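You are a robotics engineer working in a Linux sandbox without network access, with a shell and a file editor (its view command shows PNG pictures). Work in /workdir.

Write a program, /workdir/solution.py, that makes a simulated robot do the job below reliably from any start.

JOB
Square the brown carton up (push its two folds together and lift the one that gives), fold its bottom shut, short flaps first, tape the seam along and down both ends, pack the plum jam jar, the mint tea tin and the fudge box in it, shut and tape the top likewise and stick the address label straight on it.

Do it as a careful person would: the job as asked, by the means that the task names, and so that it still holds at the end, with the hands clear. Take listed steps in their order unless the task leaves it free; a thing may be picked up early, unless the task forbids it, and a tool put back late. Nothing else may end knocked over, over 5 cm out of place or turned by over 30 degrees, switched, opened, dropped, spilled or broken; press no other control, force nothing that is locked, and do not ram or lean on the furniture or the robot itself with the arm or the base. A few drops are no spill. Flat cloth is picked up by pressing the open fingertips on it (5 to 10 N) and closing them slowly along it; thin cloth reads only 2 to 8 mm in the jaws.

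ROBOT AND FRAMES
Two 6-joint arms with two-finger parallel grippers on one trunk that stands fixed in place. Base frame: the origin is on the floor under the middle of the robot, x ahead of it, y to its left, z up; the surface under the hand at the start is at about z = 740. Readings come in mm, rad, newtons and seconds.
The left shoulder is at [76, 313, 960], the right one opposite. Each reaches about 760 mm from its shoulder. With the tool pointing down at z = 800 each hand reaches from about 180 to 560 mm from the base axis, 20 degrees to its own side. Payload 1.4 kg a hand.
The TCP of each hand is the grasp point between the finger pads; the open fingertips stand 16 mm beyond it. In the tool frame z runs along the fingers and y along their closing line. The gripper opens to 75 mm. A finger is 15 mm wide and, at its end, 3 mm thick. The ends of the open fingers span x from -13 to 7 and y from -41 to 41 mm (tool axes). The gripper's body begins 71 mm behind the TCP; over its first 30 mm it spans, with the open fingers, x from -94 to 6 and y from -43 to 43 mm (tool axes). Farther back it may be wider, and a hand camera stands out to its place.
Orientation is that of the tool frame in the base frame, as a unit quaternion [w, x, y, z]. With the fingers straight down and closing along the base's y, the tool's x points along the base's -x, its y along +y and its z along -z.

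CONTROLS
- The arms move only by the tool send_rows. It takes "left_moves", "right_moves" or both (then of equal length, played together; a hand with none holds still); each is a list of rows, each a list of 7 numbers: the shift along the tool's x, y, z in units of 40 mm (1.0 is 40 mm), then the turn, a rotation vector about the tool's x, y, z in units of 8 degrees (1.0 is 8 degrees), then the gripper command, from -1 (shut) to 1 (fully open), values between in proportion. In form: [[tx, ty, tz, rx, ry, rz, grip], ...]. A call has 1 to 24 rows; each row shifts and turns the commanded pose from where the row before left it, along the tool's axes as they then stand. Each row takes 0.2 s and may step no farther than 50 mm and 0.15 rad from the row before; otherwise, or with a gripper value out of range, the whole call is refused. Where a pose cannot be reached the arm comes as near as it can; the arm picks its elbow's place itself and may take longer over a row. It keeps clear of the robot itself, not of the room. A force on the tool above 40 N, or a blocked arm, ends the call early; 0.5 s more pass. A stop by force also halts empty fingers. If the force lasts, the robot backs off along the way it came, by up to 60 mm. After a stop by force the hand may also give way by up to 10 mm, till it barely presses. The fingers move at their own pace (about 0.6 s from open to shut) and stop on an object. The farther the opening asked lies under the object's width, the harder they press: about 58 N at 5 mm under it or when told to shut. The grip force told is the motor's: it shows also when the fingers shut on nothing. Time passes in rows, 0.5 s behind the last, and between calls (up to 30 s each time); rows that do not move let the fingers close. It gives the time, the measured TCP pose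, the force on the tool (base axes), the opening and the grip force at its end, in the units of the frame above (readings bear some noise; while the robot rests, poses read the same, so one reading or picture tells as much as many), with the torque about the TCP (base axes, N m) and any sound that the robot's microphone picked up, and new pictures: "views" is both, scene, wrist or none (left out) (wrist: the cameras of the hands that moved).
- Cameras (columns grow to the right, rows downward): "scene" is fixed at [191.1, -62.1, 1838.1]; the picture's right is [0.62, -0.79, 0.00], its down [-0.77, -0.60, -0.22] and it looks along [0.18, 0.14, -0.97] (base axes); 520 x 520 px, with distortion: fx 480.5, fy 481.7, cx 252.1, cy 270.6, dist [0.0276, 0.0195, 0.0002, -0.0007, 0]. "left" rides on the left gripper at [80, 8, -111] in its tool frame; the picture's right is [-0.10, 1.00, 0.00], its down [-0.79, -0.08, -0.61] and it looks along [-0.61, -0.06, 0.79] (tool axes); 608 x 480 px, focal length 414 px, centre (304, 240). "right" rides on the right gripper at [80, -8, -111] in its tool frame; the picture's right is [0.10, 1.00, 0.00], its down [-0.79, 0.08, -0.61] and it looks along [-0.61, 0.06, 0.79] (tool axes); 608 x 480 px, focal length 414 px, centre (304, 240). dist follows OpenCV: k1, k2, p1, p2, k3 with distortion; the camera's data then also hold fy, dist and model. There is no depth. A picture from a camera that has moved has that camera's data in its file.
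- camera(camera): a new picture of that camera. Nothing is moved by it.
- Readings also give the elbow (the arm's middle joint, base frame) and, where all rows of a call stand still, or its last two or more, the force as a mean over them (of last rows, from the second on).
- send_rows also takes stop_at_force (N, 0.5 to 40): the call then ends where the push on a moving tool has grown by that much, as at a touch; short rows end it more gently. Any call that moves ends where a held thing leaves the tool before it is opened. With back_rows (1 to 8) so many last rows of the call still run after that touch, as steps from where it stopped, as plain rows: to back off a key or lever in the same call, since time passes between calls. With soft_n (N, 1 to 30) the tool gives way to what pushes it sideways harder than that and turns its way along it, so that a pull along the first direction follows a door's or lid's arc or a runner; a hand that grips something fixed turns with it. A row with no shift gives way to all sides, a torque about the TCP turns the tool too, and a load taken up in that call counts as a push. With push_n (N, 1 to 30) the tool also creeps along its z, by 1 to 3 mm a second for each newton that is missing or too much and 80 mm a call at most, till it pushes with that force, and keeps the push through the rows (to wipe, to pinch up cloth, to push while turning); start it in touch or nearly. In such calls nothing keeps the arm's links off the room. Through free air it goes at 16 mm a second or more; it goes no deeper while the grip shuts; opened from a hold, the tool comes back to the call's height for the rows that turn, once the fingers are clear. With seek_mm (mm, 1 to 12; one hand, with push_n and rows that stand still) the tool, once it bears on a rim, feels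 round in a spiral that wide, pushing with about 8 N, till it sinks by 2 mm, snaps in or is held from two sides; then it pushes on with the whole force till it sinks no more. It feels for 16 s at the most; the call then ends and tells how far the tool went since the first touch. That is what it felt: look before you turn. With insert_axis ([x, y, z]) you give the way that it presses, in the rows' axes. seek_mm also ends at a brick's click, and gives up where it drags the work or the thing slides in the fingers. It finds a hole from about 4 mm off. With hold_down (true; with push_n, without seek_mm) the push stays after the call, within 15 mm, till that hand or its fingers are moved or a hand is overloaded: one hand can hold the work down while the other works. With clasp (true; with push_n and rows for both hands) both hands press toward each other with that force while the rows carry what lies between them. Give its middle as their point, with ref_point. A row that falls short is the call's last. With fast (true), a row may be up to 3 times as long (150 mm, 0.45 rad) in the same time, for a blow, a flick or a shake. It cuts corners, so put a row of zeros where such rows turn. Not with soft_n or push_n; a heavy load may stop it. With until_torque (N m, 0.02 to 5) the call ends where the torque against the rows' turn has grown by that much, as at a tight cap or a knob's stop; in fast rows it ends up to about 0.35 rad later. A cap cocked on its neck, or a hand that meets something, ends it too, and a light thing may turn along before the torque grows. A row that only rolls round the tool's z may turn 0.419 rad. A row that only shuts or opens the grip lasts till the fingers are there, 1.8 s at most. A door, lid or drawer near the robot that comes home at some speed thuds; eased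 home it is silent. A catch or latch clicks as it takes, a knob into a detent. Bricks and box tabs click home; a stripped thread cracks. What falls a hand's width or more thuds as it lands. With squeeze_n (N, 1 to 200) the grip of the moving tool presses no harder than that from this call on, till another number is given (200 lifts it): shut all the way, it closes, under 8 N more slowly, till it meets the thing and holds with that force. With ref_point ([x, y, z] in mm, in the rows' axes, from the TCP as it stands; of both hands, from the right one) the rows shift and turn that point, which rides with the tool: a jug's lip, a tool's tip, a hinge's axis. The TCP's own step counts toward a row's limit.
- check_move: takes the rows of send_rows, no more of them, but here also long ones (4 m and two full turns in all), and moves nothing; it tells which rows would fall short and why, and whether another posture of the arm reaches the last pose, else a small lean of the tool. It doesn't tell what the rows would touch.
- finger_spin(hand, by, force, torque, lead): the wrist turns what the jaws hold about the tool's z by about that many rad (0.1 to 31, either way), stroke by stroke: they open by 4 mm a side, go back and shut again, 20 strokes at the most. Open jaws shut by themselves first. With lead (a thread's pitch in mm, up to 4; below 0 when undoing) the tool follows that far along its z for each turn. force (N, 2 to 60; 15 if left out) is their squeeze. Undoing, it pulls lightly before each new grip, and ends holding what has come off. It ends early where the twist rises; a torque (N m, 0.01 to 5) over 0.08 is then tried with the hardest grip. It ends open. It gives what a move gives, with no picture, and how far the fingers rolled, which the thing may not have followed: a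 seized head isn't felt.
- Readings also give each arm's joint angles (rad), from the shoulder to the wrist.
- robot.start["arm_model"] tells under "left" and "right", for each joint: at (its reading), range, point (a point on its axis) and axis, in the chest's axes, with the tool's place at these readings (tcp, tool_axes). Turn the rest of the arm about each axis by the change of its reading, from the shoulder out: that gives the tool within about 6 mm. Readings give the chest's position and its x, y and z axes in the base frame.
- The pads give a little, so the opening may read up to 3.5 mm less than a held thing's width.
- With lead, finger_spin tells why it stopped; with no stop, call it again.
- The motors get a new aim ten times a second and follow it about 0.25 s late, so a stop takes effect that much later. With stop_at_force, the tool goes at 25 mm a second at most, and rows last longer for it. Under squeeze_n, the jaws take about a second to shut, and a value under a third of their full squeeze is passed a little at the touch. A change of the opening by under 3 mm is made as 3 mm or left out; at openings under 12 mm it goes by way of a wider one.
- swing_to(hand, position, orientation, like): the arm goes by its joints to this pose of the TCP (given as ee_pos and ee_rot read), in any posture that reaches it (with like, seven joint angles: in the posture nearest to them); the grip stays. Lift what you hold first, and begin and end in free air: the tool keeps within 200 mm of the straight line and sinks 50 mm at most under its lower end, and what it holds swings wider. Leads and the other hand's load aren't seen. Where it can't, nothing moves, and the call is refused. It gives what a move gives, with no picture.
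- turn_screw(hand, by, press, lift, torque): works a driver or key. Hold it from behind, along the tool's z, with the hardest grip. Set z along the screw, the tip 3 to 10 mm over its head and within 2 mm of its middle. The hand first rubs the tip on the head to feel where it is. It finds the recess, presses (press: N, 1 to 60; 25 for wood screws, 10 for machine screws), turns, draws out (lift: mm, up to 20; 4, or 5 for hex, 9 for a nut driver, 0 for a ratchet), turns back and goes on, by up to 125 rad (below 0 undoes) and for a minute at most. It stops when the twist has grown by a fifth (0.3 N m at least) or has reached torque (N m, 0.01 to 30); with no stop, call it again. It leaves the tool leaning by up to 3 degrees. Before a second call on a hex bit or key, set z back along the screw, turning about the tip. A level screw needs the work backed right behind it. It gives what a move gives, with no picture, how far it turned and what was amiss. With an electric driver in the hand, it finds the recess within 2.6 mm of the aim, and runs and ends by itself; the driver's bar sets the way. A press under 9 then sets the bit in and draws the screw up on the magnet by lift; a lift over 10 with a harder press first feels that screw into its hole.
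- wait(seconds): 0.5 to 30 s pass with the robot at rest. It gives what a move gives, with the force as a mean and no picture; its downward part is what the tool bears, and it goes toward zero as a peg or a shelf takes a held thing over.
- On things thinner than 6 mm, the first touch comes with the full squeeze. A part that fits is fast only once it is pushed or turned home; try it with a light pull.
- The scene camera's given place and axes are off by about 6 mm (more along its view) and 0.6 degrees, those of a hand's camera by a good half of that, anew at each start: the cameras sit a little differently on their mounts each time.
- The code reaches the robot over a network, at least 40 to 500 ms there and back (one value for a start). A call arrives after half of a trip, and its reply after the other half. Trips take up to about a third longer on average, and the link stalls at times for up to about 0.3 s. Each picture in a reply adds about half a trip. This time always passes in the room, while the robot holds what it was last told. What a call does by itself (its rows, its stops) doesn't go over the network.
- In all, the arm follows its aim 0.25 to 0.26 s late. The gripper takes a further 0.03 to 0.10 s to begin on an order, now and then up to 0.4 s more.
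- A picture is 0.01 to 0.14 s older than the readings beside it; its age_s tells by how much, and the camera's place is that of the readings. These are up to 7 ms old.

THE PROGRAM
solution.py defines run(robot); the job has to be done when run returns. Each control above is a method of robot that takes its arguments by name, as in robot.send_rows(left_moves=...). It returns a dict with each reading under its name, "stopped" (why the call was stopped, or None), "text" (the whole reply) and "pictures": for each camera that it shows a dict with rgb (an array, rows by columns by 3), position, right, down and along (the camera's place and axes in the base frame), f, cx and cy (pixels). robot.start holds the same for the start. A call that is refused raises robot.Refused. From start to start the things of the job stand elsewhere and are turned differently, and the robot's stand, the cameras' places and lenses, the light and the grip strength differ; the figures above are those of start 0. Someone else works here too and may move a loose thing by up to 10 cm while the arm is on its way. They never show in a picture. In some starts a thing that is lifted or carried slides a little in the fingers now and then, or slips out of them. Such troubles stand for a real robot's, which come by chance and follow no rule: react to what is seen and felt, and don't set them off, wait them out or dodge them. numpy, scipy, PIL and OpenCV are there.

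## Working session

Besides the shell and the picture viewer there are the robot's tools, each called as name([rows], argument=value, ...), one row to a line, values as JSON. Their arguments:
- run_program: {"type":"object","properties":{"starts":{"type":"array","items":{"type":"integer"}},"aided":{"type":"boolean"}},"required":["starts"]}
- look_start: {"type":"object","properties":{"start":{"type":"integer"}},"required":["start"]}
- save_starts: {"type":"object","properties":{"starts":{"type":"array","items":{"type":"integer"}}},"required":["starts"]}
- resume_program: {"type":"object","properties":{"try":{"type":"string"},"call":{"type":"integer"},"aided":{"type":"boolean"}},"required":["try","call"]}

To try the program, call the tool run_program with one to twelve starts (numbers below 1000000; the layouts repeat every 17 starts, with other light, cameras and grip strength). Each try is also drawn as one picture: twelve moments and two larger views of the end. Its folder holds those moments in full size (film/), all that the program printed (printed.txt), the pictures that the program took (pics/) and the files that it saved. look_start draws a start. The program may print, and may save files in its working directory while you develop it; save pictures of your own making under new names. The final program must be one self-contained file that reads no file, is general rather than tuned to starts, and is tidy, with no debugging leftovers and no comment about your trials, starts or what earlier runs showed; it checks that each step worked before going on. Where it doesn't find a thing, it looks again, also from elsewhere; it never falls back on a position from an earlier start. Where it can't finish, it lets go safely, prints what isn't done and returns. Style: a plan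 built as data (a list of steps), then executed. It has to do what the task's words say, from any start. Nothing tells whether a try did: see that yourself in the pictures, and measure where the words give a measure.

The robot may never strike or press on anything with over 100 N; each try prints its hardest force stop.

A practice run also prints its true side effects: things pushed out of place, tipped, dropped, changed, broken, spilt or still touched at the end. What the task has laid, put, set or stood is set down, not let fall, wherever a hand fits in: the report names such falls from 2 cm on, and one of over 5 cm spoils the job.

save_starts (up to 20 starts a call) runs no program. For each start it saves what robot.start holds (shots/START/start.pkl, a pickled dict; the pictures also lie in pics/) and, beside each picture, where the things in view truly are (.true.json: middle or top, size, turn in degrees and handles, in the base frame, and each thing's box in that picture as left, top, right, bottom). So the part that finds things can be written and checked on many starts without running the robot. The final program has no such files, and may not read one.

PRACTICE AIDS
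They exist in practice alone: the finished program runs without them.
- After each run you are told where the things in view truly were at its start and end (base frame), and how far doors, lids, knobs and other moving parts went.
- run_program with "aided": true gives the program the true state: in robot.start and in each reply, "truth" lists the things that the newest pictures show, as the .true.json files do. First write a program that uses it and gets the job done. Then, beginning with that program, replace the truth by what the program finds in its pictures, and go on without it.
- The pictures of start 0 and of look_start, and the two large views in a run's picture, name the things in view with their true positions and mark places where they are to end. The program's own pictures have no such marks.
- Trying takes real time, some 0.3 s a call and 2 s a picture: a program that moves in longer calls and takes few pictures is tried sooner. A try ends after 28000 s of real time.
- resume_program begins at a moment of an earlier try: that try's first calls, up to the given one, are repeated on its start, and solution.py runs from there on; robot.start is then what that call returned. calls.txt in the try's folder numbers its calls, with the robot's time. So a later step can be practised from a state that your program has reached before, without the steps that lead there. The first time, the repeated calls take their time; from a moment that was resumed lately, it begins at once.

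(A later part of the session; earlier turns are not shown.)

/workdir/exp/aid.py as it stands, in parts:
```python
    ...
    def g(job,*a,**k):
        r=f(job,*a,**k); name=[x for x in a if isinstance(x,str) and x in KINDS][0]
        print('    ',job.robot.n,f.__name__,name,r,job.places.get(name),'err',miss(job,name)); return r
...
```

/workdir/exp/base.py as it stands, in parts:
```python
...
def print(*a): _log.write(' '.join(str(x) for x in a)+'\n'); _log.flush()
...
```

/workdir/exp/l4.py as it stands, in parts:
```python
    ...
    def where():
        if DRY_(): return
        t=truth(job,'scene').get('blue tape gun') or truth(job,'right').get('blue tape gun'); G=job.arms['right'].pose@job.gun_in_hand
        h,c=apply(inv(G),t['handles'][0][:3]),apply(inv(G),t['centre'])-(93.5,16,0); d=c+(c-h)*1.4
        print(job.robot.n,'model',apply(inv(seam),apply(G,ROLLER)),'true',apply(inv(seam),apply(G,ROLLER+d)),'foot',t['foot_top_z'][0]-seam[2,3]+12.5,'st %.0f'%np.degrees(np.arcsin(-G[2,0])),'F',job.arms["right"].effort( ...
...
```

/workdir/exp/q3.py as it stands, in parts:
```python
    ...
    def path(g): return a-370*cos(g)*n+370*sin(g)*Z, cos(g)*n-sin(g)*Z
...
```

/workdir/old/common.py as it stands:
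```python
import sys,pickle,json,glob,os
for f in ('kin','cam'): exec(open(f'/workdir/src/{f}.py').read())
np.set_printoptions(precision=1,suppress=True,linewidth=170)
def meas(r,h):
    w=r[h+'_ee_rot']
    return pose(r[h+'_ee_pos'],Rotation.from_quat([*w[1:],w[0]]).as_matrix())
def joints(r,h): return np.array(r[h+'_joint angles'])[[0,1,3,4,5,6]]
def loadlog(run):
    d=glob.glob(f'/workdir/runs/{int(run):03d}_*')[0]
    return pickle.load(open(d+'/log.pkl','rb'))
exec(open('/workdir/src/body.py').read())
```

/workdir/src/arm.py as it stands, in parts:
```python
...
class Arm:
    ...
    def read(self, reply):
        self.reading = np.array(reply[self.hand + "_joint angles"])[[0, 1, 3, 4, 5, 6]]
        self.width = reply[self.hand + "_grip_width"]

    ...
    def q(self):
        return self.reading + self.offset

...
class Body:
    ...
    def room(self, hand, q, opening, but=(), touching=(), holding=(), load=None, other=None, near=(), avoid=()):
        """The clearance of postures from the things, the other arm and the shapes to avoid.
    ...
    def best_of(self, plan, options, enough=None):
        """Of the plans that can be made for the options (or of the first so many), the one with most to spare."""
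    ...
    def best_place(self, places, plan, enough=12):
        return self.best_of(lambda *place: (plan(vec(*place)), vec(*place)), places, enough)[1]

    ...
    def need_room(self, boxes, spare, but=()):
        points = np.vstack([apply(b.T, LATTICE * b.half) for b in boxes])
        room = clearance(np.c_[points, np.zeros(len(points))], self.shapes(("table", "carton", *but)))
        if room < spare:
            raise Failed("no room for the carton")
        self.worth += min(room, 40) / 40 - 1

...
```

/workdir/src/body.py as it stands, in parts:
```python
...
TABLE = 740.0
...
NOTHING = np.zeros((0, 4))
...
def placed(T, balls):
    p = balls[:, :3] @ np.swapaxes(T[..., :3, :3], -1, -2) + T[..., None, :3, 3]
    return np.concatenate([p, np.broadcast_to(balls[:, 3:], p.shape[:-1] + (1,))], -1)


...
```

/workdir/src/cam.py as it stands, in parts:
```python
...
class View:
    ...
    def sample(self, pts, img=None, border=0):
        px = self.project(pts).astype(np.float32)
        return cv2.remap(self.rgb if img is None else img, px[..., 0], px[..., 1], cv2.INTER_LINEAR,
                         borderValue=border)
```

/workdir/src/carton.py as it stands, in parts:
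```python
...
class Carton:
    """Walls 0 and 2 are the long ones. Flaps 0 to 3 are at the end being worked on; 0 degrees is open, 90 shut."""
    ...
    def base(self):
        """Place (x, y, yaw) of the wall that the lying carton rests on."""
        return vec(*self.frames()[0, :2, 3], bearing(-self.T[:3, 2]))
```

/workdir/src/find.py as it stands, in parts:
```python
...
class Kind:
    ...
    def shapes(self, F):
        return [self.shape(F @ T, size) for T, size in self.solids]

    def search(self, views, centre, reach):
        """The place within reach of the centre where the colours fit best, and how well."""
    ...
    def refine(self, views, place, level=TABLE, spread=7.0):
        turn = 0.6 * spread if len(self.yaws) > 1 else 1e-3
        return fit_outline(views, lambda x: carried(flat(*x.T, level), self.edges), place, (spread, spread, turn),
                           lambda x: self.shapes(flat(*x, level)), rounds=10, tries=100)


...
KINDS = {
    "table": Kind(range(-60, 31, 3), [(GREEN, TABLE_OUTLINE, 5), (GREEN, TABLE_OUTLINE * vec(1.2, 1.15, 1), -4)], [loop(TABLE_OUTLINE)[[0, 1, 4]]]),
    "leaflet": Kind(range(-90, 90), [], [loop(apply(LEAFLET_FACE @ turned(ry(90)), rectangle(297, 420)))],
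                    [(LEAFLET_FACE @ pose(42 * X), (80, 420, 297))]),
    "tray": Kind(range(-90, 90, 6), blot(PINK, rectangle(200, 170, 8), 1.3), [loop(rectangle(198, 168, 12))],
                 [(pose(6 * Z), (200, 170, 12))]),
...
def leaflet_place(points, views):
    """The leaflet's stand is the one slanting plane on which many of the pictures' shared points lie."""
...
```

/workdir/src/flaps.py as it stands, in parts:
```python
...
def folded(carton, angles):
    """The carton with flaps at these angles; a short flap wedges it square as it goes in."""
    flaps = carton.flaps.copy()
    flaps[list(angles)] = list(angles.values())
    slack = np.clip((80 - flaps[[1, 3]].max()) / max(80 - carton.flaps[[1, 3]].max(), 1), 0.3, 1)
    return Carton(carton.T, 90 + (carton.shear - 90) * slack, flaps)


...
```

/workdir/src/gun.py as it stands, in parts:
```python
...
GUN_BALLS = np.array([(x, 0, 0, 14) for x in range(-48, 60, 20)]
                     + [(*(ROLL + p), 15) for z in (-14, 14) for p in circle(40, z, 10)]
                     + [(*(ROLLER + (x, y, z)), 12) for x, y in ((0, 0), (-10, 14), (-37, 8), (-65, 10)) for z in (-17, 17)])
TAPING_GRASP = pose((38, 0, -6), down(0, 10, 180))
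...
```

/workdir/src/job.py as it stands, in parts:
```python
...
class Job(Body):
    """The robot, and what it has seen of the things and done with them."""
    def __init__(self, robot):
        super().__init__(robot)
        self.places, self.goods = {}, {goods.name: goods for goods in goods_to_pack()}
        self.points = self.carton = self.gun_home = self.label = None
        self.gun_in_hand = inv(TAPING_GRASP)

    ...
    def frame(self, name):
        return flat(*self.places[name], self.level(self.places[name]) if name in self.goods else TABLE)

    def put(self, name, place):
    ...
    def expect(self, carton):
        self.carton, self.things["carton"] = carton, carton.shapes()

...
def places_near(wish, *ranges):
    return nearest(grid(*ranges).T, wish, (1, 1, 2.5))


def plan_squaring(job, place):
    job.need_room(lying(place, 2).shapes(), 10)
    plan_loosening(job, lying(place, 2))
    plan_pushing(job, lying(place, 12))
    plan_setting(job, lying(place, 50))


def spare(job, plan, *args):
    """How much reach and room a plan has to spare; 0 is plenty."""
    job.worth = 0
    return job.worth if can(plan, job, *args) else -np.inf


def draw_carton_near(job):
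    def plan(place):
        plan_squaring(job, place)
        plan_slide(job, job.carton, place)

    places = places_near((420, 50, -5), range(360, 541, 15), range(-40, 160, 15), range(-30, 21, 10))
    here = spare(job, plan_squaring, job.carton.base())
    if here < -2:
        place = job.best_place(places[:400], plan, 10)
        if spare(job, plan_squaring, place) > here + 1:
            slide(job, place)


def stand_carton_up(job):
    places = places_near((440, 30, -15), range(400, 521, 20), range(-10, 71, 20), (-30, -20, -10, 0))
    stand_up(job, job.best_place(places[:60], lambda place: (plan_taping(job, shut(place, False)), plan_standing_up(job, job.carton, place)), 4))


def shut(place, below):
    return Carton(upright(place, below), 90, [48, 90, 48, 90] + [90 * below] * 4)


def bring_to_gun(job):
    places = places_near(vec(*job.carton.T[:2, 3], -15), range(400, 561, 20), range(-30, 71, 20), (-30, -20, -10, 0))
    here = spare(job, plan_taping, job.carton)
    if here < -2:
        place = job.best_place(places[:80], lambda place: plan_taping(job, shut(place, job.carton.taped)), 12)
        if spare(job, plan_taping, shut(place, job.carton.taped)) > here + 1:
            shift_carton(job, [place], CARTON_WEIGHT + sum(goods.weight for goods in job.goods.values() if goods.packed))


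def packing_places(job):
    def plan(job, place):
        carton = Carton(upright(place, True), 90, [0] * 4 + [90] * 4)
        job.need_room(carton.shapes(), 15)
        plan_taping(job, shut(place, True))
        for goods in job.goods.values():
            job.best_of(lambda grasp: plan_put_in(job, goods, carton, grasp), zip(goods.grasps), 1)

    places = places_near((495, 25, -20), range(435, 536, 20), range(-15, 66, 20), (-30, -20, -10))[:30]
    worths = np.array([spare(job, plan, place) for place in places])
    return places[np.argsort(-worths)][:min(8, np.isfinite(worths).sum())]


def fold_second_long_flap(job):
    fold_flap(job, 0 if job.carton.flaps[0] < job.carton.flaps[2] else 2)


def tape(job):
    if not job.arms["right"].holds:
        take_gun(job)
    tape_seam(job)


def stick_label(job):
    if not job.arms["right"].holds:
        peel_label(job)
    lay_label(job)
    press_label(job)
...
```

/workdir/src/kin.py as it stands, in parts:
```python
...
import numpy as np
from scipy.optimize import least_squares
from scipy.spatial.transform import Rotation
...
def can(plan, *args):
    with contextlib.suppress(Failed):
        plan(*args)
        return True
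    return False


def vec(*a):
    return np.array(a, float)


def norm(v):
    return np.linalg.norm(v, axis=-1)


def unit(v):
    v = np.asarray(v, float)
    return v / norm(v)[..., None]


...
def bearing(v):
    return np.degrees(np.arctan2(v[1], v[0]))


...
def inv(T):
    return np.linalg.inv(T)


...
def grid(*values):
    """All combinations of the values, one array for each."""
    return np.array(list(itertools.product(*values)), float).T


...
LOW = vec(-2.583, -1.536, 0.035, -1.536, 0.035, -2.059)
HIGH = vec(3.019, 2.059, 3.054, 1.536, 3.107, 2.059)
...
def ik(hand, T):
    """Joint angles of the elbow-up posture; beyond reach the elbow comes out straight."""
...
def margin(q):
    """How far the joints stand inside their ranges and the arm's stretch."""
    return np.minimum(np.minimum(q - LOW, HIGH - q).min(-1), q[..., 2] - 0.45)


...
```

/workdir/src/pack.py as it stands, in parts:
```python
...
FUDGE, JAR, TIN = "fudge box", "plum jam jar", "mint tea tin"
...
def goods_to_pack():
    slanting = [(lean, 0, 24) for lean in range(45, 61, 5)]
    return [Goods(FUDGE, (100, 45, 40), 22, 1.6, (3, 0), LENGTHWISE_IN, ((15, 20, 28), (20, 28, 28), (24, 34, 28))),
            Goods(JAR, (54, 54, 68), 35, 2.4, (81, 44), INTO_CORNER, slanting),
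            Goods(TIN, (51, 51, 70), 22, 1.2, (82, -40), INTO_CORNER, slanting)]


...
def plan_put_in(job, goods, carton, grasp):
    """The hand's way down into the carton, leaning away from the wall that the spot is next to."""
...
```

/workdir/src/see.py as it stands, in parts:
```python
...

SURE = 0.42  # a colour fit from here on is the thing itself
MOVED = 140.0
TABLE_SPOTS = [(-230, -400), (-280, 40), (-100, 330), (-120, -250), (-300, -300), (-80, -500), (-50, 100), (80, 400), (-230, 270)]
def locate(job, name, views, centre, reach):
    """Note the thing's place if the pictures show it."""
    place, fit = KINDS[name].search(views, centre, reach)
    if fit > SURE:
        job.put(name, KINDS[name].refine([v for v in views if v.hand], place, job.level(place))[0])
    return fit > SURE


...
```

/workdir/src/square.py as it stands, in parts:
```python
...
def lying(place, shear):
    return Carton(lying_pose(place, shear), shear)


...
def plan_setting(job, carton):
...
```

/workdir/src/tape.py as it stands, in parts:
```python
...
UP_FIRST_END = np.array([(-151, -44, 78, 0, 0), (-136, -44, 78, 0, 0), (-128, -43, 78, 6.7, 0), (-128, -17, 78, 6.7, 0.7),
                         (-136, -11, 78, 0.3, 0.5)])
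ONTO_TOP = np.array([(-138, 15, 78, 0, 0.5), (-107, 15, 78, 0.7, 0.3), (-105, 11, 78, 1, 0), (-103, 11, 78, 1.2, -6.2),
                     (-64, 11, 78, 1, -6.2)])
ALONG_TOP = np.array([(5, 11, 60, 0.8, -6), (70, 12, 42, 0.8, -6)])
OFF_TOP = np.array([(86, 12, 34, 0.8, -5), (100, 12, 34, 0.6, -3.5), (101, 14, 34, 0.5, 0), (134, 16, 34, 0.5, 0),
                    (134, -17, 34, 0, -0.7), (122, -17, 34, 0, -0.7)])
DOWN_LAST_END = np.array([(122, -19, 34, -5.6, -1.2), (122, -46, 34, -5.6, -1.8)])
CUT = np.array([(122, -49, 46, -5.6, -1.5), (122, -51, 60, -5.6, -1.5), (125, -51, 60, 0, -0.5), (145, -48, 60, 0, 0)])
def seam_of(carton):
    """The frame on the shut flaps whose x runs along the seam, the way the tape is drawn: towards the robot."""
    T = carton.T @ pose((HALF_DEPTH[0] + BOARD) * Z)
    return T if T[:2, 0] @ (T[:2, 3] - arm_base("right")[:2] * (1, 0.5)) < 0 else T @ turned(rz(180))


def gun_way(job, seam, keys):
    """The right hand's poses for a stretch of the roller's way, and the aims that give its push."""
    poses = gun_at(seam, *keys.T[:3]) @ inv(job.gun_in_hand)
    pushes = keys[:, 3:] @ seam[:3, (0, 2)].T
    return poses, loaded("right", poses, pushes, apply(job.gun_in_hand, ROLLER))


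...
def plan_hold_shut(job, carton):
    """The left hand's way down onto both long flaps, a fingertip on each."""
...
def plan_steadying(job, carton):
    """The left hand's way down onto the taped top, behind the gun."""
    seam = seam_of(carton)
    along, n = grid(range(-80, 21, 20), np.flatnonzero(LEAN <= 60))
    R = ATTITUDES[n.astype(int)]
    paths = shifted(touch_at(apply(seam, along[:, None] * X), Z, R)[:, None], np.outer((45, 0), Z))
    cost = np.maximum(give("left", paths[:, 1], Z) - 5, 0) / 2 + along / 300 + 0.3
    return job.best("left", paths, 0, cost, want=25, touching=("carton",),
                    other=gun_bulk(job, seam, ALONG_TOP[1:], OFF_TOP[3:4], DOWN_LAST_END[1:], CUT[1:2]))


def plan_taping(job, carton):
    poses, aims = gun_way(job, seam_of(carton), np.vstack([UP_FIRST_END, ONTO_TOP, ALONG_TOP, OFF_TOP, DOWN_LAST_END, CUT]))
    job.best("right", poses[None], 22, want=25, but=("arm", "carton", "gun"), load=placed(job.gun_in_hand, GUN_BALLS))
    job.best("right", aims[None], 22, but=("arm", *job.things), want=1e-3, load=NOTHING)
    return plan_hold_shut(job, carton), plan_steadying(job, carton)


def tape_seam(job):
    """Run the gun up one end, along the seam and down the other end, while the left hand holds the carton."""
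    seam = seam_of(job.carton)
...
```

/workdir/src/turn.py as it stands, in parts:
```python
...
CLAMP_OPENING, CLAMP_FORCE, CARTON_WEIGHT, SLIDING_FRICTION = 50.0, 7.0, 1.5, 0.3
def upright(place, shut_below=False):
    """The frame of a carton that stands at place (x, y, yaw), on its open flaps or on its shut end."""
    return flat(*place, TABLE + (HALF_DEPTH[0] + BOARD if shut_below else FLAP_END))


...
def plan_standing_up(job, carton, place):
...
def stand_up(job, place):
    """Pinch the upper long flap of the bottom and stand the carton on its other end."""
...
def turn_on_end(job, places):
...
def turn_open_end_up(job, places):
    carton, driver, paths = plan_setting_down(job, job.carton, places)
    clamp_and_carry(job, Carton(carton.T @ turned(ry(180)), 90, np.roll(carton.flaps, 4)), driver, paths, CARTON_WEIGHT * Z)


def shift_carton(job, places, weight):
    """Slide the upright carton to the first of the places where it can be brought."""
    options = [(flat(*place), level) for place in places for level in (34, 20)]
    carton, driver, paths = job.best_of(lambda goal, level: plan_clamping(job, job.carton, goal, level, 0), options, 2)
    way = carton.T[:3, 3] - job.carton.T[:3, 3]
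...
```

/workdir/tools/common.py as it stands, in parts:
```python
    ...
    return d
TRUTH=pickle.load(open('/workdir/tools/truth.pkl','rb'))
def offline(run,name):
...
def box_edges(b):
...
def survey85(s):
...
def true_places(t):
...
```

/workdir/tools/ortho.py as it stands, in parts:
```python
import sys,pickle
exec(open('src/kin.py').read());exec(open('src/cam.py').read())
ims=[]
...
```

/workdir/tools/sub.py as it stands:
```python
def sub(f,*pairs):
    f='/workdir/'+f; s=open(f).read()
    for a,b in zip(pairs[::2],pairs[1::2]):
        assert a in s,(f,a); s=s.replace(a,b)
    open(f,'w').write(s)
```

```bash
cd /workdir && python3 - <<'E'
import sys,re; sys.path.insert(0,'/workdir/tools')
from sub import sub
sub('src/see.py','''SURE = 0.42  # a colour fit from here on is the thing itself
''','''SURE = {"tray": 0.17, "feeder": 0.6, "gun": 0.38, "carton": 0.48, FUDGE: 0.3, JAR: 0.38, TIN: 0.4}  # least fit of the colours
''','    if fit > SURE:','    if fit > SURE[name]:','    return fit > SURE\n','    return fit > SURE[name]\n')
sub('src/tape.py','def plan_taping(job, carton):\n    poses','def plan_gun_run(job, carton):\n    poses','''want=1e-3, load=NOTHING)
''','''want=1e-3, load=NOTHING)


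def plan_taping(job, carton):
    plan_gun_run(job, carton)
''')
E
cat >> tools/common.py <<'E'
def job85(s):
    f=f'/tmp/job85_{s}.pkl'; d=survey85(s); job=Job.__new__(Job); job.__dict__.update(d); job.worth=0; job.places={}; job.goods={g.name:g for g in goods_to_pack()}; job.gun_in_hand=inv(TAPING_GRASP)
    if not os.path.exists(f):
        V=d['views']; pickle.dump(dict(table=KINDS['table'].refine(V,KINDS['table'].search(V+[d['scene']],(550,-150),400)[0])[0],leaflet=leaflet_place(d['points'],V)),open(f,'wb'))
    P=pickle.load(open(f,'rb')); P.update(true_places(d['t0'])); job.put('tray',P['tray'])
    for n,p in P.items(): job.put(n,p)
    del job.things['unexplored']; job.expect(lying(P['carton'],2)); return job
def why(job,f,*a):
    job.worth=0
    try: f(job,*a); return '%4.1f'%job.worth
    except Failed as e:
        import traceback; tb=[t.name for t in traceback.extract_tb(e.__traceback__)]; return ' '+[t for t in tb if t.startswith(('plan_','need_'))][-1][5:8]
E
cat > /tmp/c.py <<'E'
exec(open('/workdir/tools/common.py').read())
for s in map(int,sys.argv[1:]):
    job=job85(s); print(s,{n:p.round().tolist() for n,p in job.places.items() if n in('table','leaflet','carton','feeder','tray')})
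    for below in (0,1):
      for yaw in (-30,-20,-10):
        print(below,yaw,' | '.join(''.join(why(job,plan_gun_run,shut((x,y,yaw),below)) for y in (-20,10,40,70)) for x in (400,430,460,490,520)))
    print(' '.join(why(job,plan_standing_up,lying((435,95,-20),92),p) for p in ((440,30,-20),(440,70,-20),(420,70,-30),(440,10,-10))))
E
python3 /tmp/c.py 6 15 3
```

```text
6 {'tray': [543.0, 463.0, 101.0], 'table': [618.0, 11.0, -1.0], 'leaflet': [755.0, -6.0, -9.0], 'carton': [437.0, 173.0, -6.0], 'feeder': [478.0, -191.0, -7.0]}
0 -30  0.0 0.0 0.0 0.0 |  0.0 0.0 0.0 0.0 |  0.0 0.0 0.0 0.0 |  0.0 0.0 0.0 0.0 |  0.0 0.0 0.0 0.0
0 -20  0.0 0.0 0.0 0.0 |  0.0 0.0 0.0 0.0 |  0.0 0.0 0.0 0.0 |  0.0 0.0 0.0-0.5 |  gun gun gun gun
0 -10 -0.7-0.1 0.0 0.0 | -0.7-0.1 0.0 0.0 | -0.5 0.0-0.5 gun |  gun gun gun gun |  gun gun gun gun
1 -30  gun gun gun gun |  gun gun gun gun | -1.1-1.1-1.1-1.1 | -0.4-0.3-0.3-0.3 | -0.8-0.4-0.1 0.0
1 -20  gun gun gun gun |  gun gun gun gun |  gun gun-1.1-1.1 | -0.9-0.7-0.7-0.7 | -1.5-1.0-0.6-0.3
1 -10  gun gun gun gun |  gun-2.6-2.0 gun |  gun-1.9-1.4-1.2 | -2.1-1.4-1.1-1.3 |  gun gun gun gun
 sta  sta  sta  sta
15 {'tray': [377.0, 381.0, -59.0], 'table': [519.0, -31.0, -1.0], 'leaflet': [675.0, 17.0, -8.0], 'carton': [354.0, 110.0, -20.0], 'feeder': [348.0, -255.0, -7.0]}
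0 -30  0.0 0.0 0.0 0.0 |  0.0 0.0 0.0 0.0 |  0.0 0.0 0.0 0.0 | -1.7-1.4-1.1-0.8 |  gun gun gun gun
0 -20  0.0 0.0 0.0 0.0 |  0.0 0.0 0.0 0.0 | -0.2 0.0 0.0 0.0 |  gun-2.0-1.7-2.1 |  gun gun gun gun
0 -10 -0.7-0.1 0.0 0.0 | -0.7-0.1 0.0 0.0 | -0.9-0.0-0.6 gun |  gun gun gun gun |  gun gun gun gun
1 -30  gun gun gun gun |  gun gun gun gun |  gun-1.9-1.6-1.3 |  gun gun gun gun |  gun gun gun gun
1 -20  gun gun gun gun |  gun gun gun gun |  gun gun gun-1.9 |  gun gun gun gun |  gun gun gun gun
1 -10  gun gun gun gun |  gun-2.6-2.0 gun |  gun gun gun gun |  gun gun gun gun |  gun gun gun gun
 sta  sta  sta  sta
3 {'tray': [536.0, 300.0, 178.0], 'table': [595.0, -89.0, -1.0], 'leaflet': [718.0, -161.0, 2.0], 'carton': [466.0, 23.0, -24.0], 'feeder': [477.0, -303.0, -5.0]}
0 -30  0.0 0.0 0.0 0.0 |  0.0 0.0 0.0 0.0 |  0.0 0.0 0.0 0.0 |  0.0 0.0 0.0 0.0 |  0.0 0.0 0.0 0.0
0 -20  0.0 0.0 0.0 0.0 |  0.0 0.0 0.0 0.0 |  0.0 0.0 0.0 0.0 |  0.0 0.0 0.0 0.0 | -1.0-1.6 gun gun
0 -10 -0.8-0.2 0.0 0.0 | -0.8-0.2 0.0 0.0 | -0.7-0.0 0.0-0.5 |  gun gun gun gun |  gun gun gun gun
1 -30  gun gun gun gun |  gun gun gun gun | -1.1-1.1-1.1-1.1 | -0.3-0.3-0.3-0.3 |  gun gun gun gun
1 -20  gun gun gun gun |  gun gun gun gun |  gun gun-1.1-1.1 | -1.6-1.3-1.2-1.2 |  gun gun gun gun
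1 -10  gun gun gun gun |  gun-2.7 gun gun |  gun-2.1-1.8-1.4 | -2.9-2.6-2.4-2.1 |  gun gun gun gun
 sta  sta  sta  sta
```

```bash
cd /workdir && cat > /tmp/c.py <<'E'
exec(open('/workdir/tools/common.py').read())
job=job85(6); job.things={'table':job.things['table']}
def w(L,p):
    job.worth=0
    try: h=plan_standing_up(job,lying(L,92),p)[0]; return '%s%4.1f'%(h[0],job.worth)
    except Failed as e: return '  -  '
for L in [(439,59,-8),(435,95,-20),(435,95,0),(400,60,-8),(470,60,-8),(435,20,-8),(435,50,15)][int(sys.argv[1])::2]:
    t=time.time()
    print(L,' | '.join(' '.join(w(L,(x,y,yaw)) for x,y in ((440,10),(440,70),(480,40),(400,40))) for yaw in (-50,-30,-15,0)),'%.0f'%(time.time()-t))
E
python3 /tmp/c.py 0 & python3 /tmp/c.py 1; wait; grep -h "stand_up" exp/q*.py exp/g*.py exp/t*.py exp/p*.py exp/tapeaid.py| head -3; grep -n "stand_up" runs/051*/trace.txt | head -8 | cut -c1-150
```

```text
(435, 95, -20)   -     -     -     -   |   -     -     -     -   |   -     -     -     -   |   -     -     -     -   0
(400, 60, -8) l-3.6 l-3.3 l-3.7 l-2.9 |   -   l-2.9   -   l-2.7 | l-2.9 l-2.8 l-3.4 l-2.6 | l-2.8 l-2.7 l-3.0 l-2.5 0
(435, 20, -8) l-1.1 l-1.1 l-1.5 l-1.1 | l-1.1 l-1.1 l-1.1 l-1.1 | l-1.1 l-1.1 l-1.1 l-1.1 | l-1.1 l-1.1 l-1.1 l-1.1 1
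(439, 59, -8) l-2.2 l-1.8 l-2.4 l-1.5 | l-1.7 l-1.5   -   l-1.3 | l-1.5 l-1.3 l-1.8 l-1.1 | l-1.4 l-1.2 l-1.5 l-1.1 1
(435, 95, 0) l-1.4 l-1.4 l-1.8 l-1.3 | l-1.4 l-1.3 l-1.4 l-1.3 | l-1.3 l-1.3 l-1.4 l-1.1 | l-1.3 l-1.2 l-1.4 l-1.1 1
(470, 60, -8) l-1.4 l-1.4 l-1.8 l-1.4 | l-1.4 l-1.4 l-1.4 l-1.1 | l-1.4 l-1.1 l-1.4 l-1.0 | l-1.4 l-1.0 l-1.4 l-1.0 1
(435, 50, 15) l-0.9 l-0.9 l-0.9 l-0.8 | l-0.8 l-0.8 l-0.9 l-0.8 | l-0.8 l-0.8 l-0.8 l-0.8 | l-0.8 l-0.8 l-0.8 l-0.8 1
    stand_up(job,p); after(job,Carton(upright(p))); mark(job,'up')
    stand_up(job,vec(440,10,-20)); after(job,Carton(upright((440,20,-20)),84)); mark(job,'up')
4:128 stand_up:1307 t274 l [323. 88.5 901.3] F[-1.8 1.2 0.9] w40
5:129 stand_up:1307 t275 l [338.2 80.5 894. ] F[ 0.9 -0.3 -0.4] w40
6:130 stand_up:1307 t276 l [349.8 73.5 889.8] F[ 1.4 -0.3 -0.6] w40
7:131 stand_up:1308 t278 l [358.8 66.5 913.4] F[-1.7 0.7 -3.1] w3
8:132 stand_up:1309 t283 l [ 445.9 74.3 1014.4] F[-0.1 -0. 0.9] w2
9:133 stand_up:1309 t285 l [464.1 84.7 962.5] F[ 0.2 -0.3 -2.1] w2
```

```bash
cd /workdir && cat > /tmp/c.py <<'E'
exec(open('/workdir/tools/common.py').read())
job=job85(15); del job.things['carton']
def put(job,p):
    c=Carton(upright(p,True),90,[0]*4+[90]*4); job.need_room(c.shapes(),15)
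    for g in job.goods.values(): job.best_of(lambda grasp: plan_put_in(job,g,c,grasp),zip(g.grasps),1)
def hold(job,p): plan_hold_shut(job,shut(p,1)); plan_steadying(job,shut(p,1))
for yaw in ((-60,-50,-40),(-30,-20,-10))[int(sys.argv[1])]:
    print(yaw,'gun ',' | '.join(''.join(why(job,plan_gun_run,shut((x,y,yaw),1)) for y in (-20,30,80,130)) for x in (400,440,480,520)))
    print(yaw,'hold',' | '.join(''.join(why(job,hold,(x,y,yaw)) for y in (-20,30,80,130)) for x in (400,440,480,520)))
    print(yaw,'put ',' | '.join(''.join(why(job,put,(x,y,yaw)) for y in (-20,30,80,130)) for x in (400,440,480,520)))
E
python3 /tmp/c.py 0 >/tmp/c0 & python3 /tmp/c.py 1 > /tmp/c1; wait; cat /tmp/c0 /tmp/c1
```

```text
-60 gun   gun gun gun gun |  0.0 0.0 gun gun |  0.0 0.0 gun gun |  gun-1.8 gun gun
-30 gun   gun gun gun gun |  gun gun gun gun |  gun gun gun gun |  gun gun gun gunTraceback (most recent call last):
  File "/tmp/c.py", line 9, in <module>
    print(yaw,'hold',' | '.join(''.join(why(job,hold,(x,y,yaw)) for y in (-20,30,80,130)) for x in (400,440,480,520)))
                     ~~~~~~~~~~^^^^^^^^^^^^^^^^^^^^^^^^^^^^^^^^^^^^^^^^^^^^^^^^^^^^^^^^^^^^^^^^^^^^^^^^^^^^^^^^^^^^^^
  File "/tmp/c.py", line 9, in <genexpr>
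    print(yaw,'hold',' | '.join(''.join(why(job,hold,(x,y,yaw)) for y in (-20,30,80,130)) for x in (400,440,480,520)))
                                ~~~~~~~^^^^^^^^^^^^^^^^^^^^^^^^^^^^^^^^^^^^^^^^^^^^^^^^^^
  File "/tmp/c.py", line 9, in <genexpr>
    print(yaw,'hold',' | '.join(''.join(why(job,hold,(x,y,yaw)) for y in (-20,30,80,130)) for x in (400,440,480,520)))
                                        ~~~^^^^^^^^^^^^^^^^^^^^
  File "<string>", line 74, in why
  File "/tmp/c.py", line 6, in hold
    def hold(job,p): plan_hold_shut(job,shut(p,1)); plan_steadying(job,shut(p,1))
                                                    ~~~~~~~~~~~~~~^^^^^^^^^^^^^^^
  File "<string>", line 1675, in plan_steadying
  File "<string>", line 711, in best
  File "<string>", line 704, in choose
  File "<string>", line 651, in room
  File "<string>", line 651, in <genexpr>
KeyError: 'carton'
Traceback (most recent call last):
  File "/tmp/c.py", line 9, in <module>
    print(yaw,'hold',' | '.join(''.join(why(job,hold,(x,y,yaw)) for y in (-20,30,80,130)) for x in (400,440,480,520)))
                     ~~~~~~~~~~^^^^^^^^^^^^^^^^^^^^^^^^^^^^^^^^^^^^^^^^^^^^^^^^^^^^^^^^^^^^^^^^^^^^^^^^^^^^^^^^^^^^^^
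  File "/tmp/c.py", line 9, in <genexpr>
    print(yaw,'hold',' | '.join(''.join(why(job,hold,(x,y,yaw)) for y in (-20,30,80,130)) for x in (400,440,480,520)))
                                ~~~~~~~^^^^^^^^^^^^^^^^^^^^^^^^^^^^^^^^^^^^^^^^^^^^^^^^^^
  File "/tmp/c.py", line 9, in <genexpr>
    print(yaw,'hold',' | '.join(''.join(why(job,hold,(x,y,yaw)) for y in (-20,30,80,130)) for x in (400,440,480,520)))
                                        ~~~^^^^^^^^^^^^^^^^^^^^
  File "<string>", line 74, in why
  File "/tmp/c.py", line 6, in hold
    def hold(job,p): plan_hold_shut(job,shut(p,1)); plan_steadying(job,shut(p,1))
                                                    ~~~~~~~~~~~~~~^^^^^^^^^^^^^^^
  File "<string>", line 1675, in plan_steadying
  File "<string>", line 711, in best
  File "<string>", line 704, in choose
  File "<string>", line 651, in room
  File "<string>", line 651, in <genexpr>
KeyError: 'carton'
```

```bash
cd /workdir && python3 - <<'E'
import sys,re; sys.path.insert(0,'/workdir/tools')
from sub import sub
sub('src/tape.py','''want=25, touching=("carton",),''','''want=25, also=[folded(carton, {0: 90, 2: 90}).shapes()] * 2, but=("carton",),''')
E
python3 /tmp/c.py 0 >/tmp/c0 & python3 /tmp/c.py 1 > /tmp/c1; wait; cat /tmp/c0 /tmp/c1
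```

```text
-60 gun   gun gun gun gun |  0.0 0.0 gun gun |  0.0 0.0 gun gun |  gun-1.8 gun gun
-60 hold  ste ste hol hol |  ste ste hol hol |  ste ste ste hol |  ste ste ste hol
-60 put  -5.7-5.7-5.7 roo | -5.9-5.7-5.7-5.8 |  roo roo roo roo |  roo roo roo roo
-50 gun   gun gun gun gun | -0.9-0.9-0.9-1.7 | -1.0-0.6-0.1 gun |  gun gun gun gun
-50 hold  ste ste ste ste |  ste ste ste ste |  ste ste ste ste |  ste ste ste ste
-50 put  -5.7-5.7-5.7 roo | -6.0-5.8-5.7-6.1 |  roo roo roo roo |  roo roo roo roo
-40 gun   gun gun gun gun |  gun-1.7-1.7-1.7 |  gun gun-1.5-1.0 |  gun gun gun gun
-40 hold  ste ste ste ste |  ste ste ste ste |  ste ste ste ste |  ste ste ste ste
-40 put  -5.7-5.7-5.7 roo | -6.0-5.9-5.7-6.3 |  roo roo roo roo |  roo roo roo roo
-30 gun   gun gun gun gun |  gun gun gun gun |  gun gun gun gun |  gun gun gun gun
-30 hold -1.1-2.6 ste ste | -1.3 ste ste ste | -2.1 ste ste ste | -3.3 ste ste ste
-30 put  -5.7-5.7-5.7 roo | -6.0-5.8-5.7 roo |  roo roo roo roo |  roo roo roo roo
-20 gun   gun gun gun gun |  gun gun gun gun |  gun gun gun gun |  gun gun gun gun
-20 hold -1.1-1.0-2.1 ste | -0.7-0.6-1.7 ste | -1.5-1.1-2.3 ste | -2.4-1.9-2.7 ste
-20 put  -5.7-5.7-5.7-6.1 | -5.8-5.7-5.7 roo |  roo roo roo-6.2 |  roo roo roo roo
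-10 gun   gun gun gun gun |  gun-1.6 gun gun |  gun gun gun gun |  gun gun gun gun
-10 hold -1.2-1.1-1.1-1.7 | -0.8-0.5-0.5-0.9 | -1.4-0.8-0.6-1.1 | -2.0-1.5-1.1-1.3
-10 put  -5.7-5.7-5.7-5.8 | -5.8-5.7-5.7-6.0 |  roo-6.4-6.2-6.0 |  roo roo roo roo
```

```bash
cd /workdir && cat > /tmp/c.py <<'E'
exec(open('/workdir/tools/common.py').read())
job=job85(15); c=shut((440,30,-10),1)
for f in (plan_gun_run,plan_hold_shut,plan_steadying):
    t=time.time(); r=why(job,f,c); print(f.__name__,r,'%.3f'%(time.time()-t))
keys=np.vstack([UP_FIRST_END, ONTO_TOP, ALONG_TOP, OFF_TOP, DOWN_LAST_END, CUT])
for p in ((440,30,-10),(440,30,-20),(480,30,-20)):
    P,A=gun_way(job,seam_of(shut(p,1)),keys); q=ik('right',P)
    print(p,'margin',(margin(ik('right',A))*100).astype(int)); print('  room',job.room('right',q,22,but=('arm','carton','gun'),load=placed(job.gun_in_hand,GUN_BALLS)).astype(int)); print('  q',np.degrees(q[[0,-4]]).round())
print(np.degrees(LOW),np.degrees(HIGH))
E
python3 /tmp/c.py; echo $OMP_NUM_THREADS
```

```text
plan_gun_run -1.6 0.019
plan_hold_shut -0.5 0.285
plan_steadying -0.0 0.468
(440, 30, -10) margin [51 52 41 40 51 52 54 53 55 60 76 39 30 31 33 33 27 27 26 23 29 42 41 39]
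  room [ 11  25  32  44  40  50  77  77  79 107 107  96  68  66  67  51  24  30  28  10  39  44  45  48]
  q [[ 18.  41.  77.  -9.  31. -29.]
 [ 71.  -1. 158. -59.  88. -45.]]
(440, 30, -20) margin [67 69 57 57 68 68 71 71 72 79 76 53 50 51 53 57 48 47 50 37 48 53 53 54]
  room [ 13  26  34  46  41  51  78  78  80 107 107  95  67  59  61  53  20  24  22   3  28  44  44  42]
  q [[ 17.  34.  91. -19.  40. -24.]
 [ 77.   9. 147. -58. 104. -43.]]
(480, 30, -20) margin [64 66 54 54 65 66 68 68 69 75 87 59 54 55 57 59 48 47 49 36 53 61 60 60]
  room [-21  -8   0  10   6  16  43  43  45  79 106 108  78  73  74  67  39  40  38  11  47  45  44  48]
  q [[ 16.  42.  76. -13.  39. -24.]
 [ 70.  11. 144. -58.  97. -44.]]
[-148.  -88.    2.  -88.    2. -118.] [173. 118. 175.  88. 178. 118.]
```

```bash
cd /workdir && python3 - <<'E'
import sys,re; sys.path.insert(0,'/workdir/tools')
from sub import sub
s=open('src/job.py').read(); a=s.index('def stand_carton_up'); b=s.index('def fold_second_long_flap')
s=s[:a]+'''def shut(place, below):
    return Carton(upright(place, below), 90, [48, 90, 48, 90] + [90 * below] * 4)


def taping_places(job, below):
    """Where the carton is best taped, standing on its open flaps or on its bottom; a good place has good ones round it."""
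    if below not in job.taping_places:
        axes = range(395, 546, 15), range(-30, 96, 25), range(-32, 1, 6)
        places = grid(*axes).T
        worths = np.maximum([spare(job, plan_gun_run, shut(place, below)) for place in places], -5)
        around = uniform_filter(worths.reshape([len(axis) for axis in axes]), 3, mode="nearest").ravel() - worths
        places = places[:, :3]
        hopes = worths + around / 2 - norm((places - (470, 20, -15)) / (400, 150, 25))
        first = np.argsort(-hopes)[:16]
        worths = around[first] / 2 + [spare(job, plan_taping, shut(place, below)) for place in places[first]]
        job.taping_places[below] = places[first[np.argsort(-worths)]][:np.isfinite(worths).sum()]
    return job.taping_places[below]


def stand_carton_up(job):
    places = [*taping_places(job, False)[:6], *places_near((430, 40, -10), range(390, 481, 30), range(10, 101, 30), (-20, 0, 20))]
    stand_up(job, job.best_place(places, lambda place: plan_standing_up(job, job.carton, place), 3))


def bring_to_gun(job):
    places, here = taping_places(job, job.carton.taped), spare(job, plan_taping, job.carton)
    if here < -2 and len(places) and spare(job, plan_taping, shut(places[0], job.carton.taped)) > here + 1:
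        shift_carton(job, places, CARTON_WEIGHT + sum(goods.weight for goods in job.goods.values() if goods.packed))


def packing_places(job):
    def plan(job, place):
        carton = Carton(upright(place, True), 90, [0] * 4 + [90] * 4)
        job.need_room(carton.shapes(), 15)
        for goods in job.goods.values():
            job.best_of(lambda grasp: plan_put_in(job, goods, carton, grasp), zip(goods.grasps), 1)

    places = [*taping_places(job, True)[:6], *places_near((450, 30, -15), range(410, 491, 20), (10, 30, 50), (-20, -10))]
    return list(itertools.islice((place for place in places if can(plan, job, place)), 8))


'''+s[b:]
s=s.replace("        places = places[:, :3]\n","")
open('src/job.py','w').write(s)
sub('src/job.py','''    plan_setting(job, lying(place, 50))
''','''    plan_setting(job, lying(place, 50))
    plan_standing_up(job, lying(place + (0, 8, -5), 92), (430, 50, -10))
''','self.places, self.goods = {}, {goods.name: goods for goods in goods_to_pack()}','''self.places, self.taping_places = {}, {}
        self.goods = {goods.name: goods for goods in goods_to_pack()}''','if here < -2:','if here < -3:')
sub('src/kin.py','from scipy.optimize import least_squares','from scipy.ndimage import uniform_filter')
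sub('tools/common.py','job.places={};','job.places={}; job.taping_places={};')
E
grep -n least_squares src/*.py; cat > /tmp/c.py <<'E'
exec(open('/workdir/tools/common.py').read())
def T(n,f):
    t=time.time(); job.worth=0
    try: r=f()
    except Failed as e: r=e
    print(' ',n,'%.0fs'%(time.time()-t),end=' '); return r
for s in map(int,sys.argv[1:]):
    job=job85(s); R=[job.carton.base()]; slide=stand_up=lambda j,p:R.append(p); print(s,R[0],end='')
    T('slide',lambda:draw_carton_near(job)); p=R[-1]; print(p,why(job,plan_squaring,p),end=''); job.expect(lying(p,92))
    T('stand',lambda:stand_carton_up(job)); p=R[-1]; print(p,why(job,plan_taping,shut(p,0)),end=''); job.expect(Carton(upright(p),90,[90]*4+[0]*4))
    P=T('pack',lambda:packing_places(job)); print(P[0],why(job,plan_taping,shut(P[0],1)),end='')
    clamp_and_carry=lambda j,c,*a:j.expect(c)
    T('turn',lambda:(turn_on_end(job,P),print(job.carton.T[:2,3],end=''),turn_open_end_up(job,P))); print(job.carton.T[:3,3],bearing(job.carton.T[:,0]).round(),[why(job,plan_packing,g,job.frame(n),job.carton) for n,g in job.goods.items()])
E
export OMP_NUM_THREADS=1; python3 /tmp/c.py 0 1 2 3 >/tmp/c0 & python3 /tmp/c.py 6 9 12 15 > /tmp/c1; wait; cat /tmp/c0 /tmp/c1
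```

```text
0 [376.   7.  -7.]  slide 18s [435. -10. -20.] -7.3  stand 15s [395.  20. -14.] -0.5  pack 32s [500.  20. -20.] -2.0[480.  40.]  turn 12s [500.  20. 794.] -20.0 ['-2.6', '-0.8', '-0.6']
1 [375.  33.  11.]  slide 66s [465.  80. -20.] -6.3  stand 14s [410.  45. -14.] -0.5  pack 34s [440.  95.  -2.] -2.0[480.  40.]  turn 11s [440.  95. 794.] -2.0 ['-2.5', '-1.2', '-0.6']
2 [463.  69.  20.]  slide 39s [435.  65. -20.] -5.3  stand 16s [395.  45. -14.] -0.5  pack 31s [500.  20. -20.] -2.0[480.  40.]  turn 10s [500.  20. 794.] -20.0 [' pac', '-0.8', '-0.6']
3 [466.  23. -24.]  slide 44s [466.  23. -24.] -6.4  stand 16s [410.  45. -14.] -0.5  pack 34s [485.  45. -20.] -2.4[480.  40.]  turn 9s [485.  45. 794.] -20.0 ['-2.5', '-1.1', '-0.6']
6 [437. 173.  -6.]  slide 23s [437. 173.  -6.]  set  stand 16s [390.  70.  20.]  gun  pack 42s [500.  20. -20.] -1.7[480.  40.]  turn 18s [500.  45. 794.] -20.0 [' pac', '-0.8', '-0.6']
9 [355. 100.  -0.]  slide 9s [355. 100.  -0.]  loo  stand 17s [355. 100.  -0.] -1.4  pack 39s [470.  -5. -26.] -2.8[480.  40.]  turn 37s [450.  30. 794.] -20.0 ['-2.6', '-0.8', '-0.6']
12 [477.  86.   8.]  slide 31s [465.  95. -10.] -5.9  stand 15s [410.  45. -14.] -0.5  pack 36s [500.  45. -20.] -2.2[480.  40.]  turn 9s [500.  45. 794.] -20.0 ['-2.8', '-0.8', '-0.6']
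15 [354. 110. -20.]  slide 5s [354. 110. -20.]  loo  stand 15s [354. 110. -20.] -3.2  pack 22s [440.  95.  -2.] -1.9[480.  40.]  turn 14s [440.  95. 794.] -8.0 ['-2.7', '-0.8', '-0.6']
```

```bash
cd /workdir && cat > /tmp/c.py <<'E'
exec(open('/workdir/tools/common.py').read())
for s in map(int,sys.argv[1:]):
    job=job85(s); print(s,{n:p.round().tolist() for n,p in job.places.items() if n in('table','leaflet','carton','feeder','tray')})
    for yaw in (-20,-8,5,18):
        print('%3d'%yaw,' |'.join(''.join(why(job,plan_squaring,vec(x,y,yaw)) for y in (40,70,100,130,160)) for x in (380,410,440,470)))
E
export OMP_NUM_THREADS=1; python3 /tmp/c.py 9 6 >/tmp/c0 & python3 /tmp/c.py 15 > /tmp/c1; wait; cat /tmp/c0 /tmp/c1
```

```text
9 {'tray': [499.0, 426.0, 102.0], 'table': [538.0, -35.0, -2.0], 'leaflet': [702.0, -95.0, 0.0], 'carton': [355.0, 100.0, 0.0], 'feeder': [367.0, -255.0, 0.0]}
-20  roo roo loo loo loo | roo roo loo sta pus | roo roo sta sta pus | roo roo-10.1 sta roo
 -8  roo roo loo loo loo | roo roo set sta roo | roo roo loo sta pus | roo roo loo loo pus
  5  roo roo loo loo loo | roo roo loo loo set | roo roo loo loo roo | roo roo loo loo roo
 18  roo roo loo loo loo | roo roo loo loo set | roo roo roo roo roo | roo roo roo roo roo
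6 {'tray': [543.0, 463.0, 101.0], 'table': [618.0, 11.0, -1.0], 'leaflet': [755.0, -6.0, -9.0], 'carton': [437.0, 173.0, -6.0], 'feeder': [478.0, -191.0, -7.0]}
-20  loo loo loo loo loo | sta sta sta sta sta | roo roo sta sta sta | roo roo roo roo sta
 -8  loo loo loo loo loo | roo roo roo roo sta | roo roo roo roo sta | roo roo roo roo sta
  5  roo roo roo loo loo | roo roo roo set set | roo roo roo roo sta | roo roo roo roo loo
 18  roo roo roo loo loo | roo roo roo loo loo | roo roo roo loo loo | roo roo roo roo loo
15 {'tray': [377.0, 381.0, -59.0], 'table': [519.0, -31.0, -1.0], 'leaflet': [675.0, 17.0, -8.0], 'carton': [354.0, 110.0, -20.0], 'feeder': [348.0, -255.0, -7.0]}
-20  roo roo loo roo roo | roo roo loo roo roo | roo roo roo roo roo | roo roo roo roo roo
 -8  roo roo loo roo roo | roo roo loo roo roo | roo loo loo roo roo | roo loo loo roo roo
  5  roo roo loo loo roo | roo roo loo loo roo | roo roo roo roo roo | roo roo roo roo roo
 18  roo roo loo loo roo | roo roo roo roo roo | roo roo roo roo roo | roo roo roo roo roo
```

```bash
cd /workdir && cat > /tmp/ortho.py <<'E'
exec(open('/workdir/tools/common.py').read())
ims=[]; S=2.2
for s in map(int,sys.argv[1:]):
    job=job85(s)
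    ax=np.arange(900,50,-S); ay=np.arange(600,-650,-S)
    g=np.stack(np.broadcast_arrays(ax[:,None],ay,TABLE),-1)
    st=np.array([np.where(v.sample(g,v.mask)[...,None]*(unit(g-v.T[:3,3])@v.T[:3,2]>0.6)[...,None]>0,v.sample(g),np.nan) for v in job.views+[job.scene]],np.float32)
    im=np.ascontiguousarray(np.nan_to_num(np.nanmedian(st,0)).astype(np.uint8))
    px=lambda P:np.c_[(600-P[:,1])/S,(900-P[:,0])/S].astype(np.int32)
    for b in job.shapes(('table',)):
        if hasattr(b,'half'):
            for e in box_edges(b): cv2.polylines(im,[px(e)],False,(255,0,0))
    cv2.polylines(im,[px(job.table)],True,(0,0,255)); cv2.putText(im,str(s),(5,20),0,0.7,(255,255,0))
    ims.append(im)
cv2.imwrite('/tmp/o.png',np.vstack([np.hstack(ims[:2]),np.hstack(ims[2:])])[...,::-1])
E
python3 /tmp/ortho.py 15 9 6 0 2>/dev/null
```

```text
(no output)
```

View /tmp/o.png

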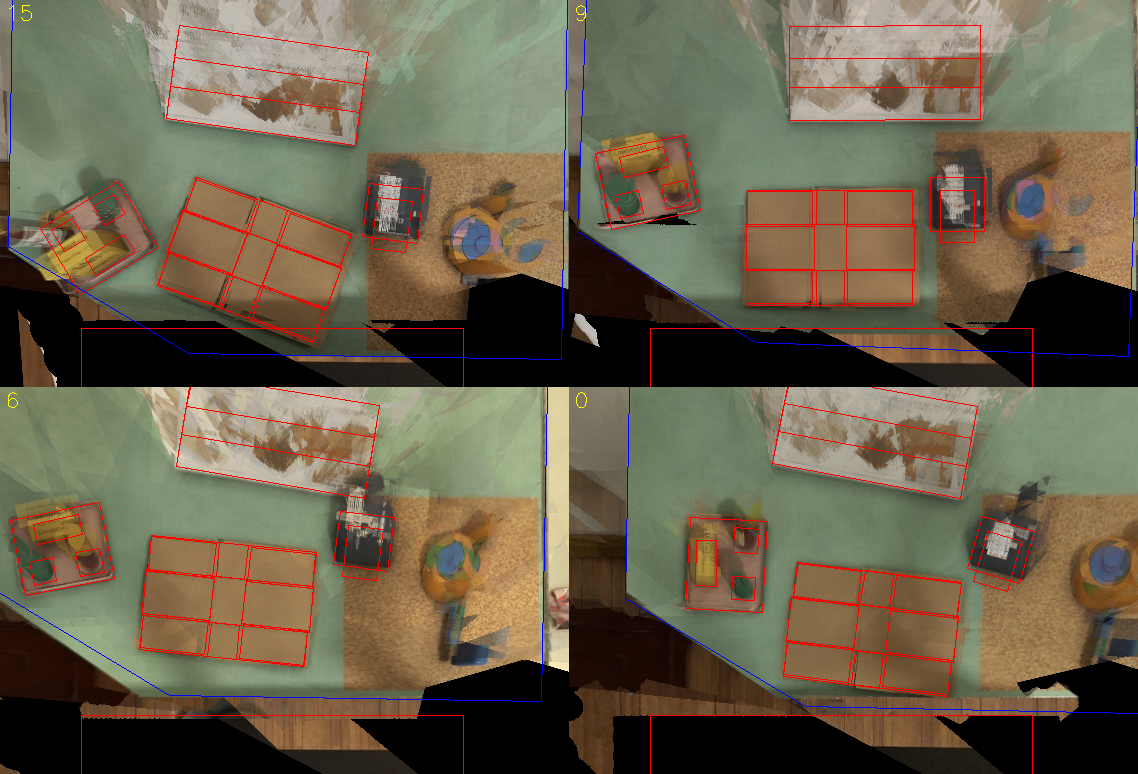

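```bash
cd /workdir && cat > /tmp/c.py <<'E'
exec(open('/workdir/tools/common.py').read())
import traceback
def ch(job,f,*a):
    job.worth=0
    try: f(job,*a); return '.'
    except Failed as e:
        m=str(e); return 'L' if 'left' in m else 'R' if 'right' in m else 't' if 'edge' in m else 'c' if 'carton' in m else 'H'
for s in map(int,sys.argv[1:]):
    job=job85(s); print(s,'cols: x 360..480 | y 0..200')
    for yaw in (-50,-35,-20,-5,10):
        o=[]
        for x in (360,400,440,480):
            w=''
            for y in (0,40,80,120,160,200):
                p=vec(x,y,yaw)
                if not can(job.need_room,lying(p,2).shapes(),8): w+=' '; continue
                w+=' '+ch(job,plan_loosening,lying(p,2))+ch(job,plan_pushing,lying(p,12))+ch(job,plan_setting,lying(p,50))+ch(job,plan_standing_up,lying(p,92),(430,50,-10))+str(y//10)
            o.append(' '.join(w.split()))
        print('%3d'%yaw,' | '.join(o))
E
export OMP_NUM_THREADS=1; python3 /tmp/c.py 9 >/tmp/c0 & python3 /tmp/c.py 15 6 > /tmp/c1; wait; cat /tmp/c0 /tmp/c1
```

```text
9 cols: x 360..480 | y 0..200
-50 tccH0 tccH4 tccH8 tccH12 tccH16 tLcH20 | Rc..0 Rc.H4 Rc.H8 RccH12 RccH16 | RRcH4 RR.H8 RL.H12 | 
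-35 LccH0 LccH4 LccH8 LccH12 LccH16 LLcH20 | Rc.H4 Rc.H8 Lc.H12 LccH16 LLcH20 | R..H12 R.cH16 | ..cH12
-20 LcLH12 LcLH16 LcLH20 | R..H12 LL.H16 LLcH20 | ...H12 .LcH16 | ....12 ..cH16
 -5 L.LH8 L.LH12 L.LH16 LcLH20 | L.L.8 L.LH12 L.LH16 LcLH20 | RR..8 R..H12 .LcH16 | RR..8 R...12 .LcH16
 10 LRLH8 L.LH12 L.LH16 | RRL.8 R.L.12 ..L.16 | R...12 ..c.16 | 
15 cols: x 360..480 | y 0..200
-50 LccH0 LccH4 | Rc.H0 Rc.H4 Rc.H8 | RRcH8 RRcH12 | 
-35 LccH4 LccH8 | Rc.H8 |  | 
-20 LcLH12 | RccH12 |  | 
 -5 LRLH8 L.LH12 | L.L.8 L.L.12 | RR..8 R...12 | 
 10 LRLH8 L.LH12 | RRL.8 R.L.12 |  | 
6 cols: x 360..480 | y 0..200
-50 tccH0 tccH4 tccH8 tccH12 tccH16 tccH20 | tc.H0 tc.H4 tc.H8 tc.H12 tc.H16 tc.H20 | tR..0 tR.H4 tR.H8 tR.H12 tRcH16 tRcH20 | R...4 R..H8 R..H12 RL.H16
-35 tcLH0 tccH4 tccH8 tccH12 tccH16 tccH20 | Rc.H0 Rc.H4 Rc.H8 Lc.H12 tc.H16 tc.H20 | R..H4 R..H8 R..H12 R..H16 ..cH20 | ....8 ...H12 ...H16 ..cH20
-20 tcLH0 tcLH4 tcLH8 tcLH12 tcLH16 tcLH20 | R.L.0 R..H4 R..H8 R..H12 L..H16 L..H20 | .c.H8 ...H12 ...H16 .L.H20 | ...H16 .LcH20
 -5 t.LH0 t.LH4 t.LH8 t.LH12 t.LH16 t.LH20 | L.LH16 L.LH20 | ...H16 ..cH20 | ...H16 ..cH20
 10 t.LH12 t.LH16 t.LH20 | ..L.12 ..L.16 ..L.20 | R...16 ..c.20 | R...16 R.c.20
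```

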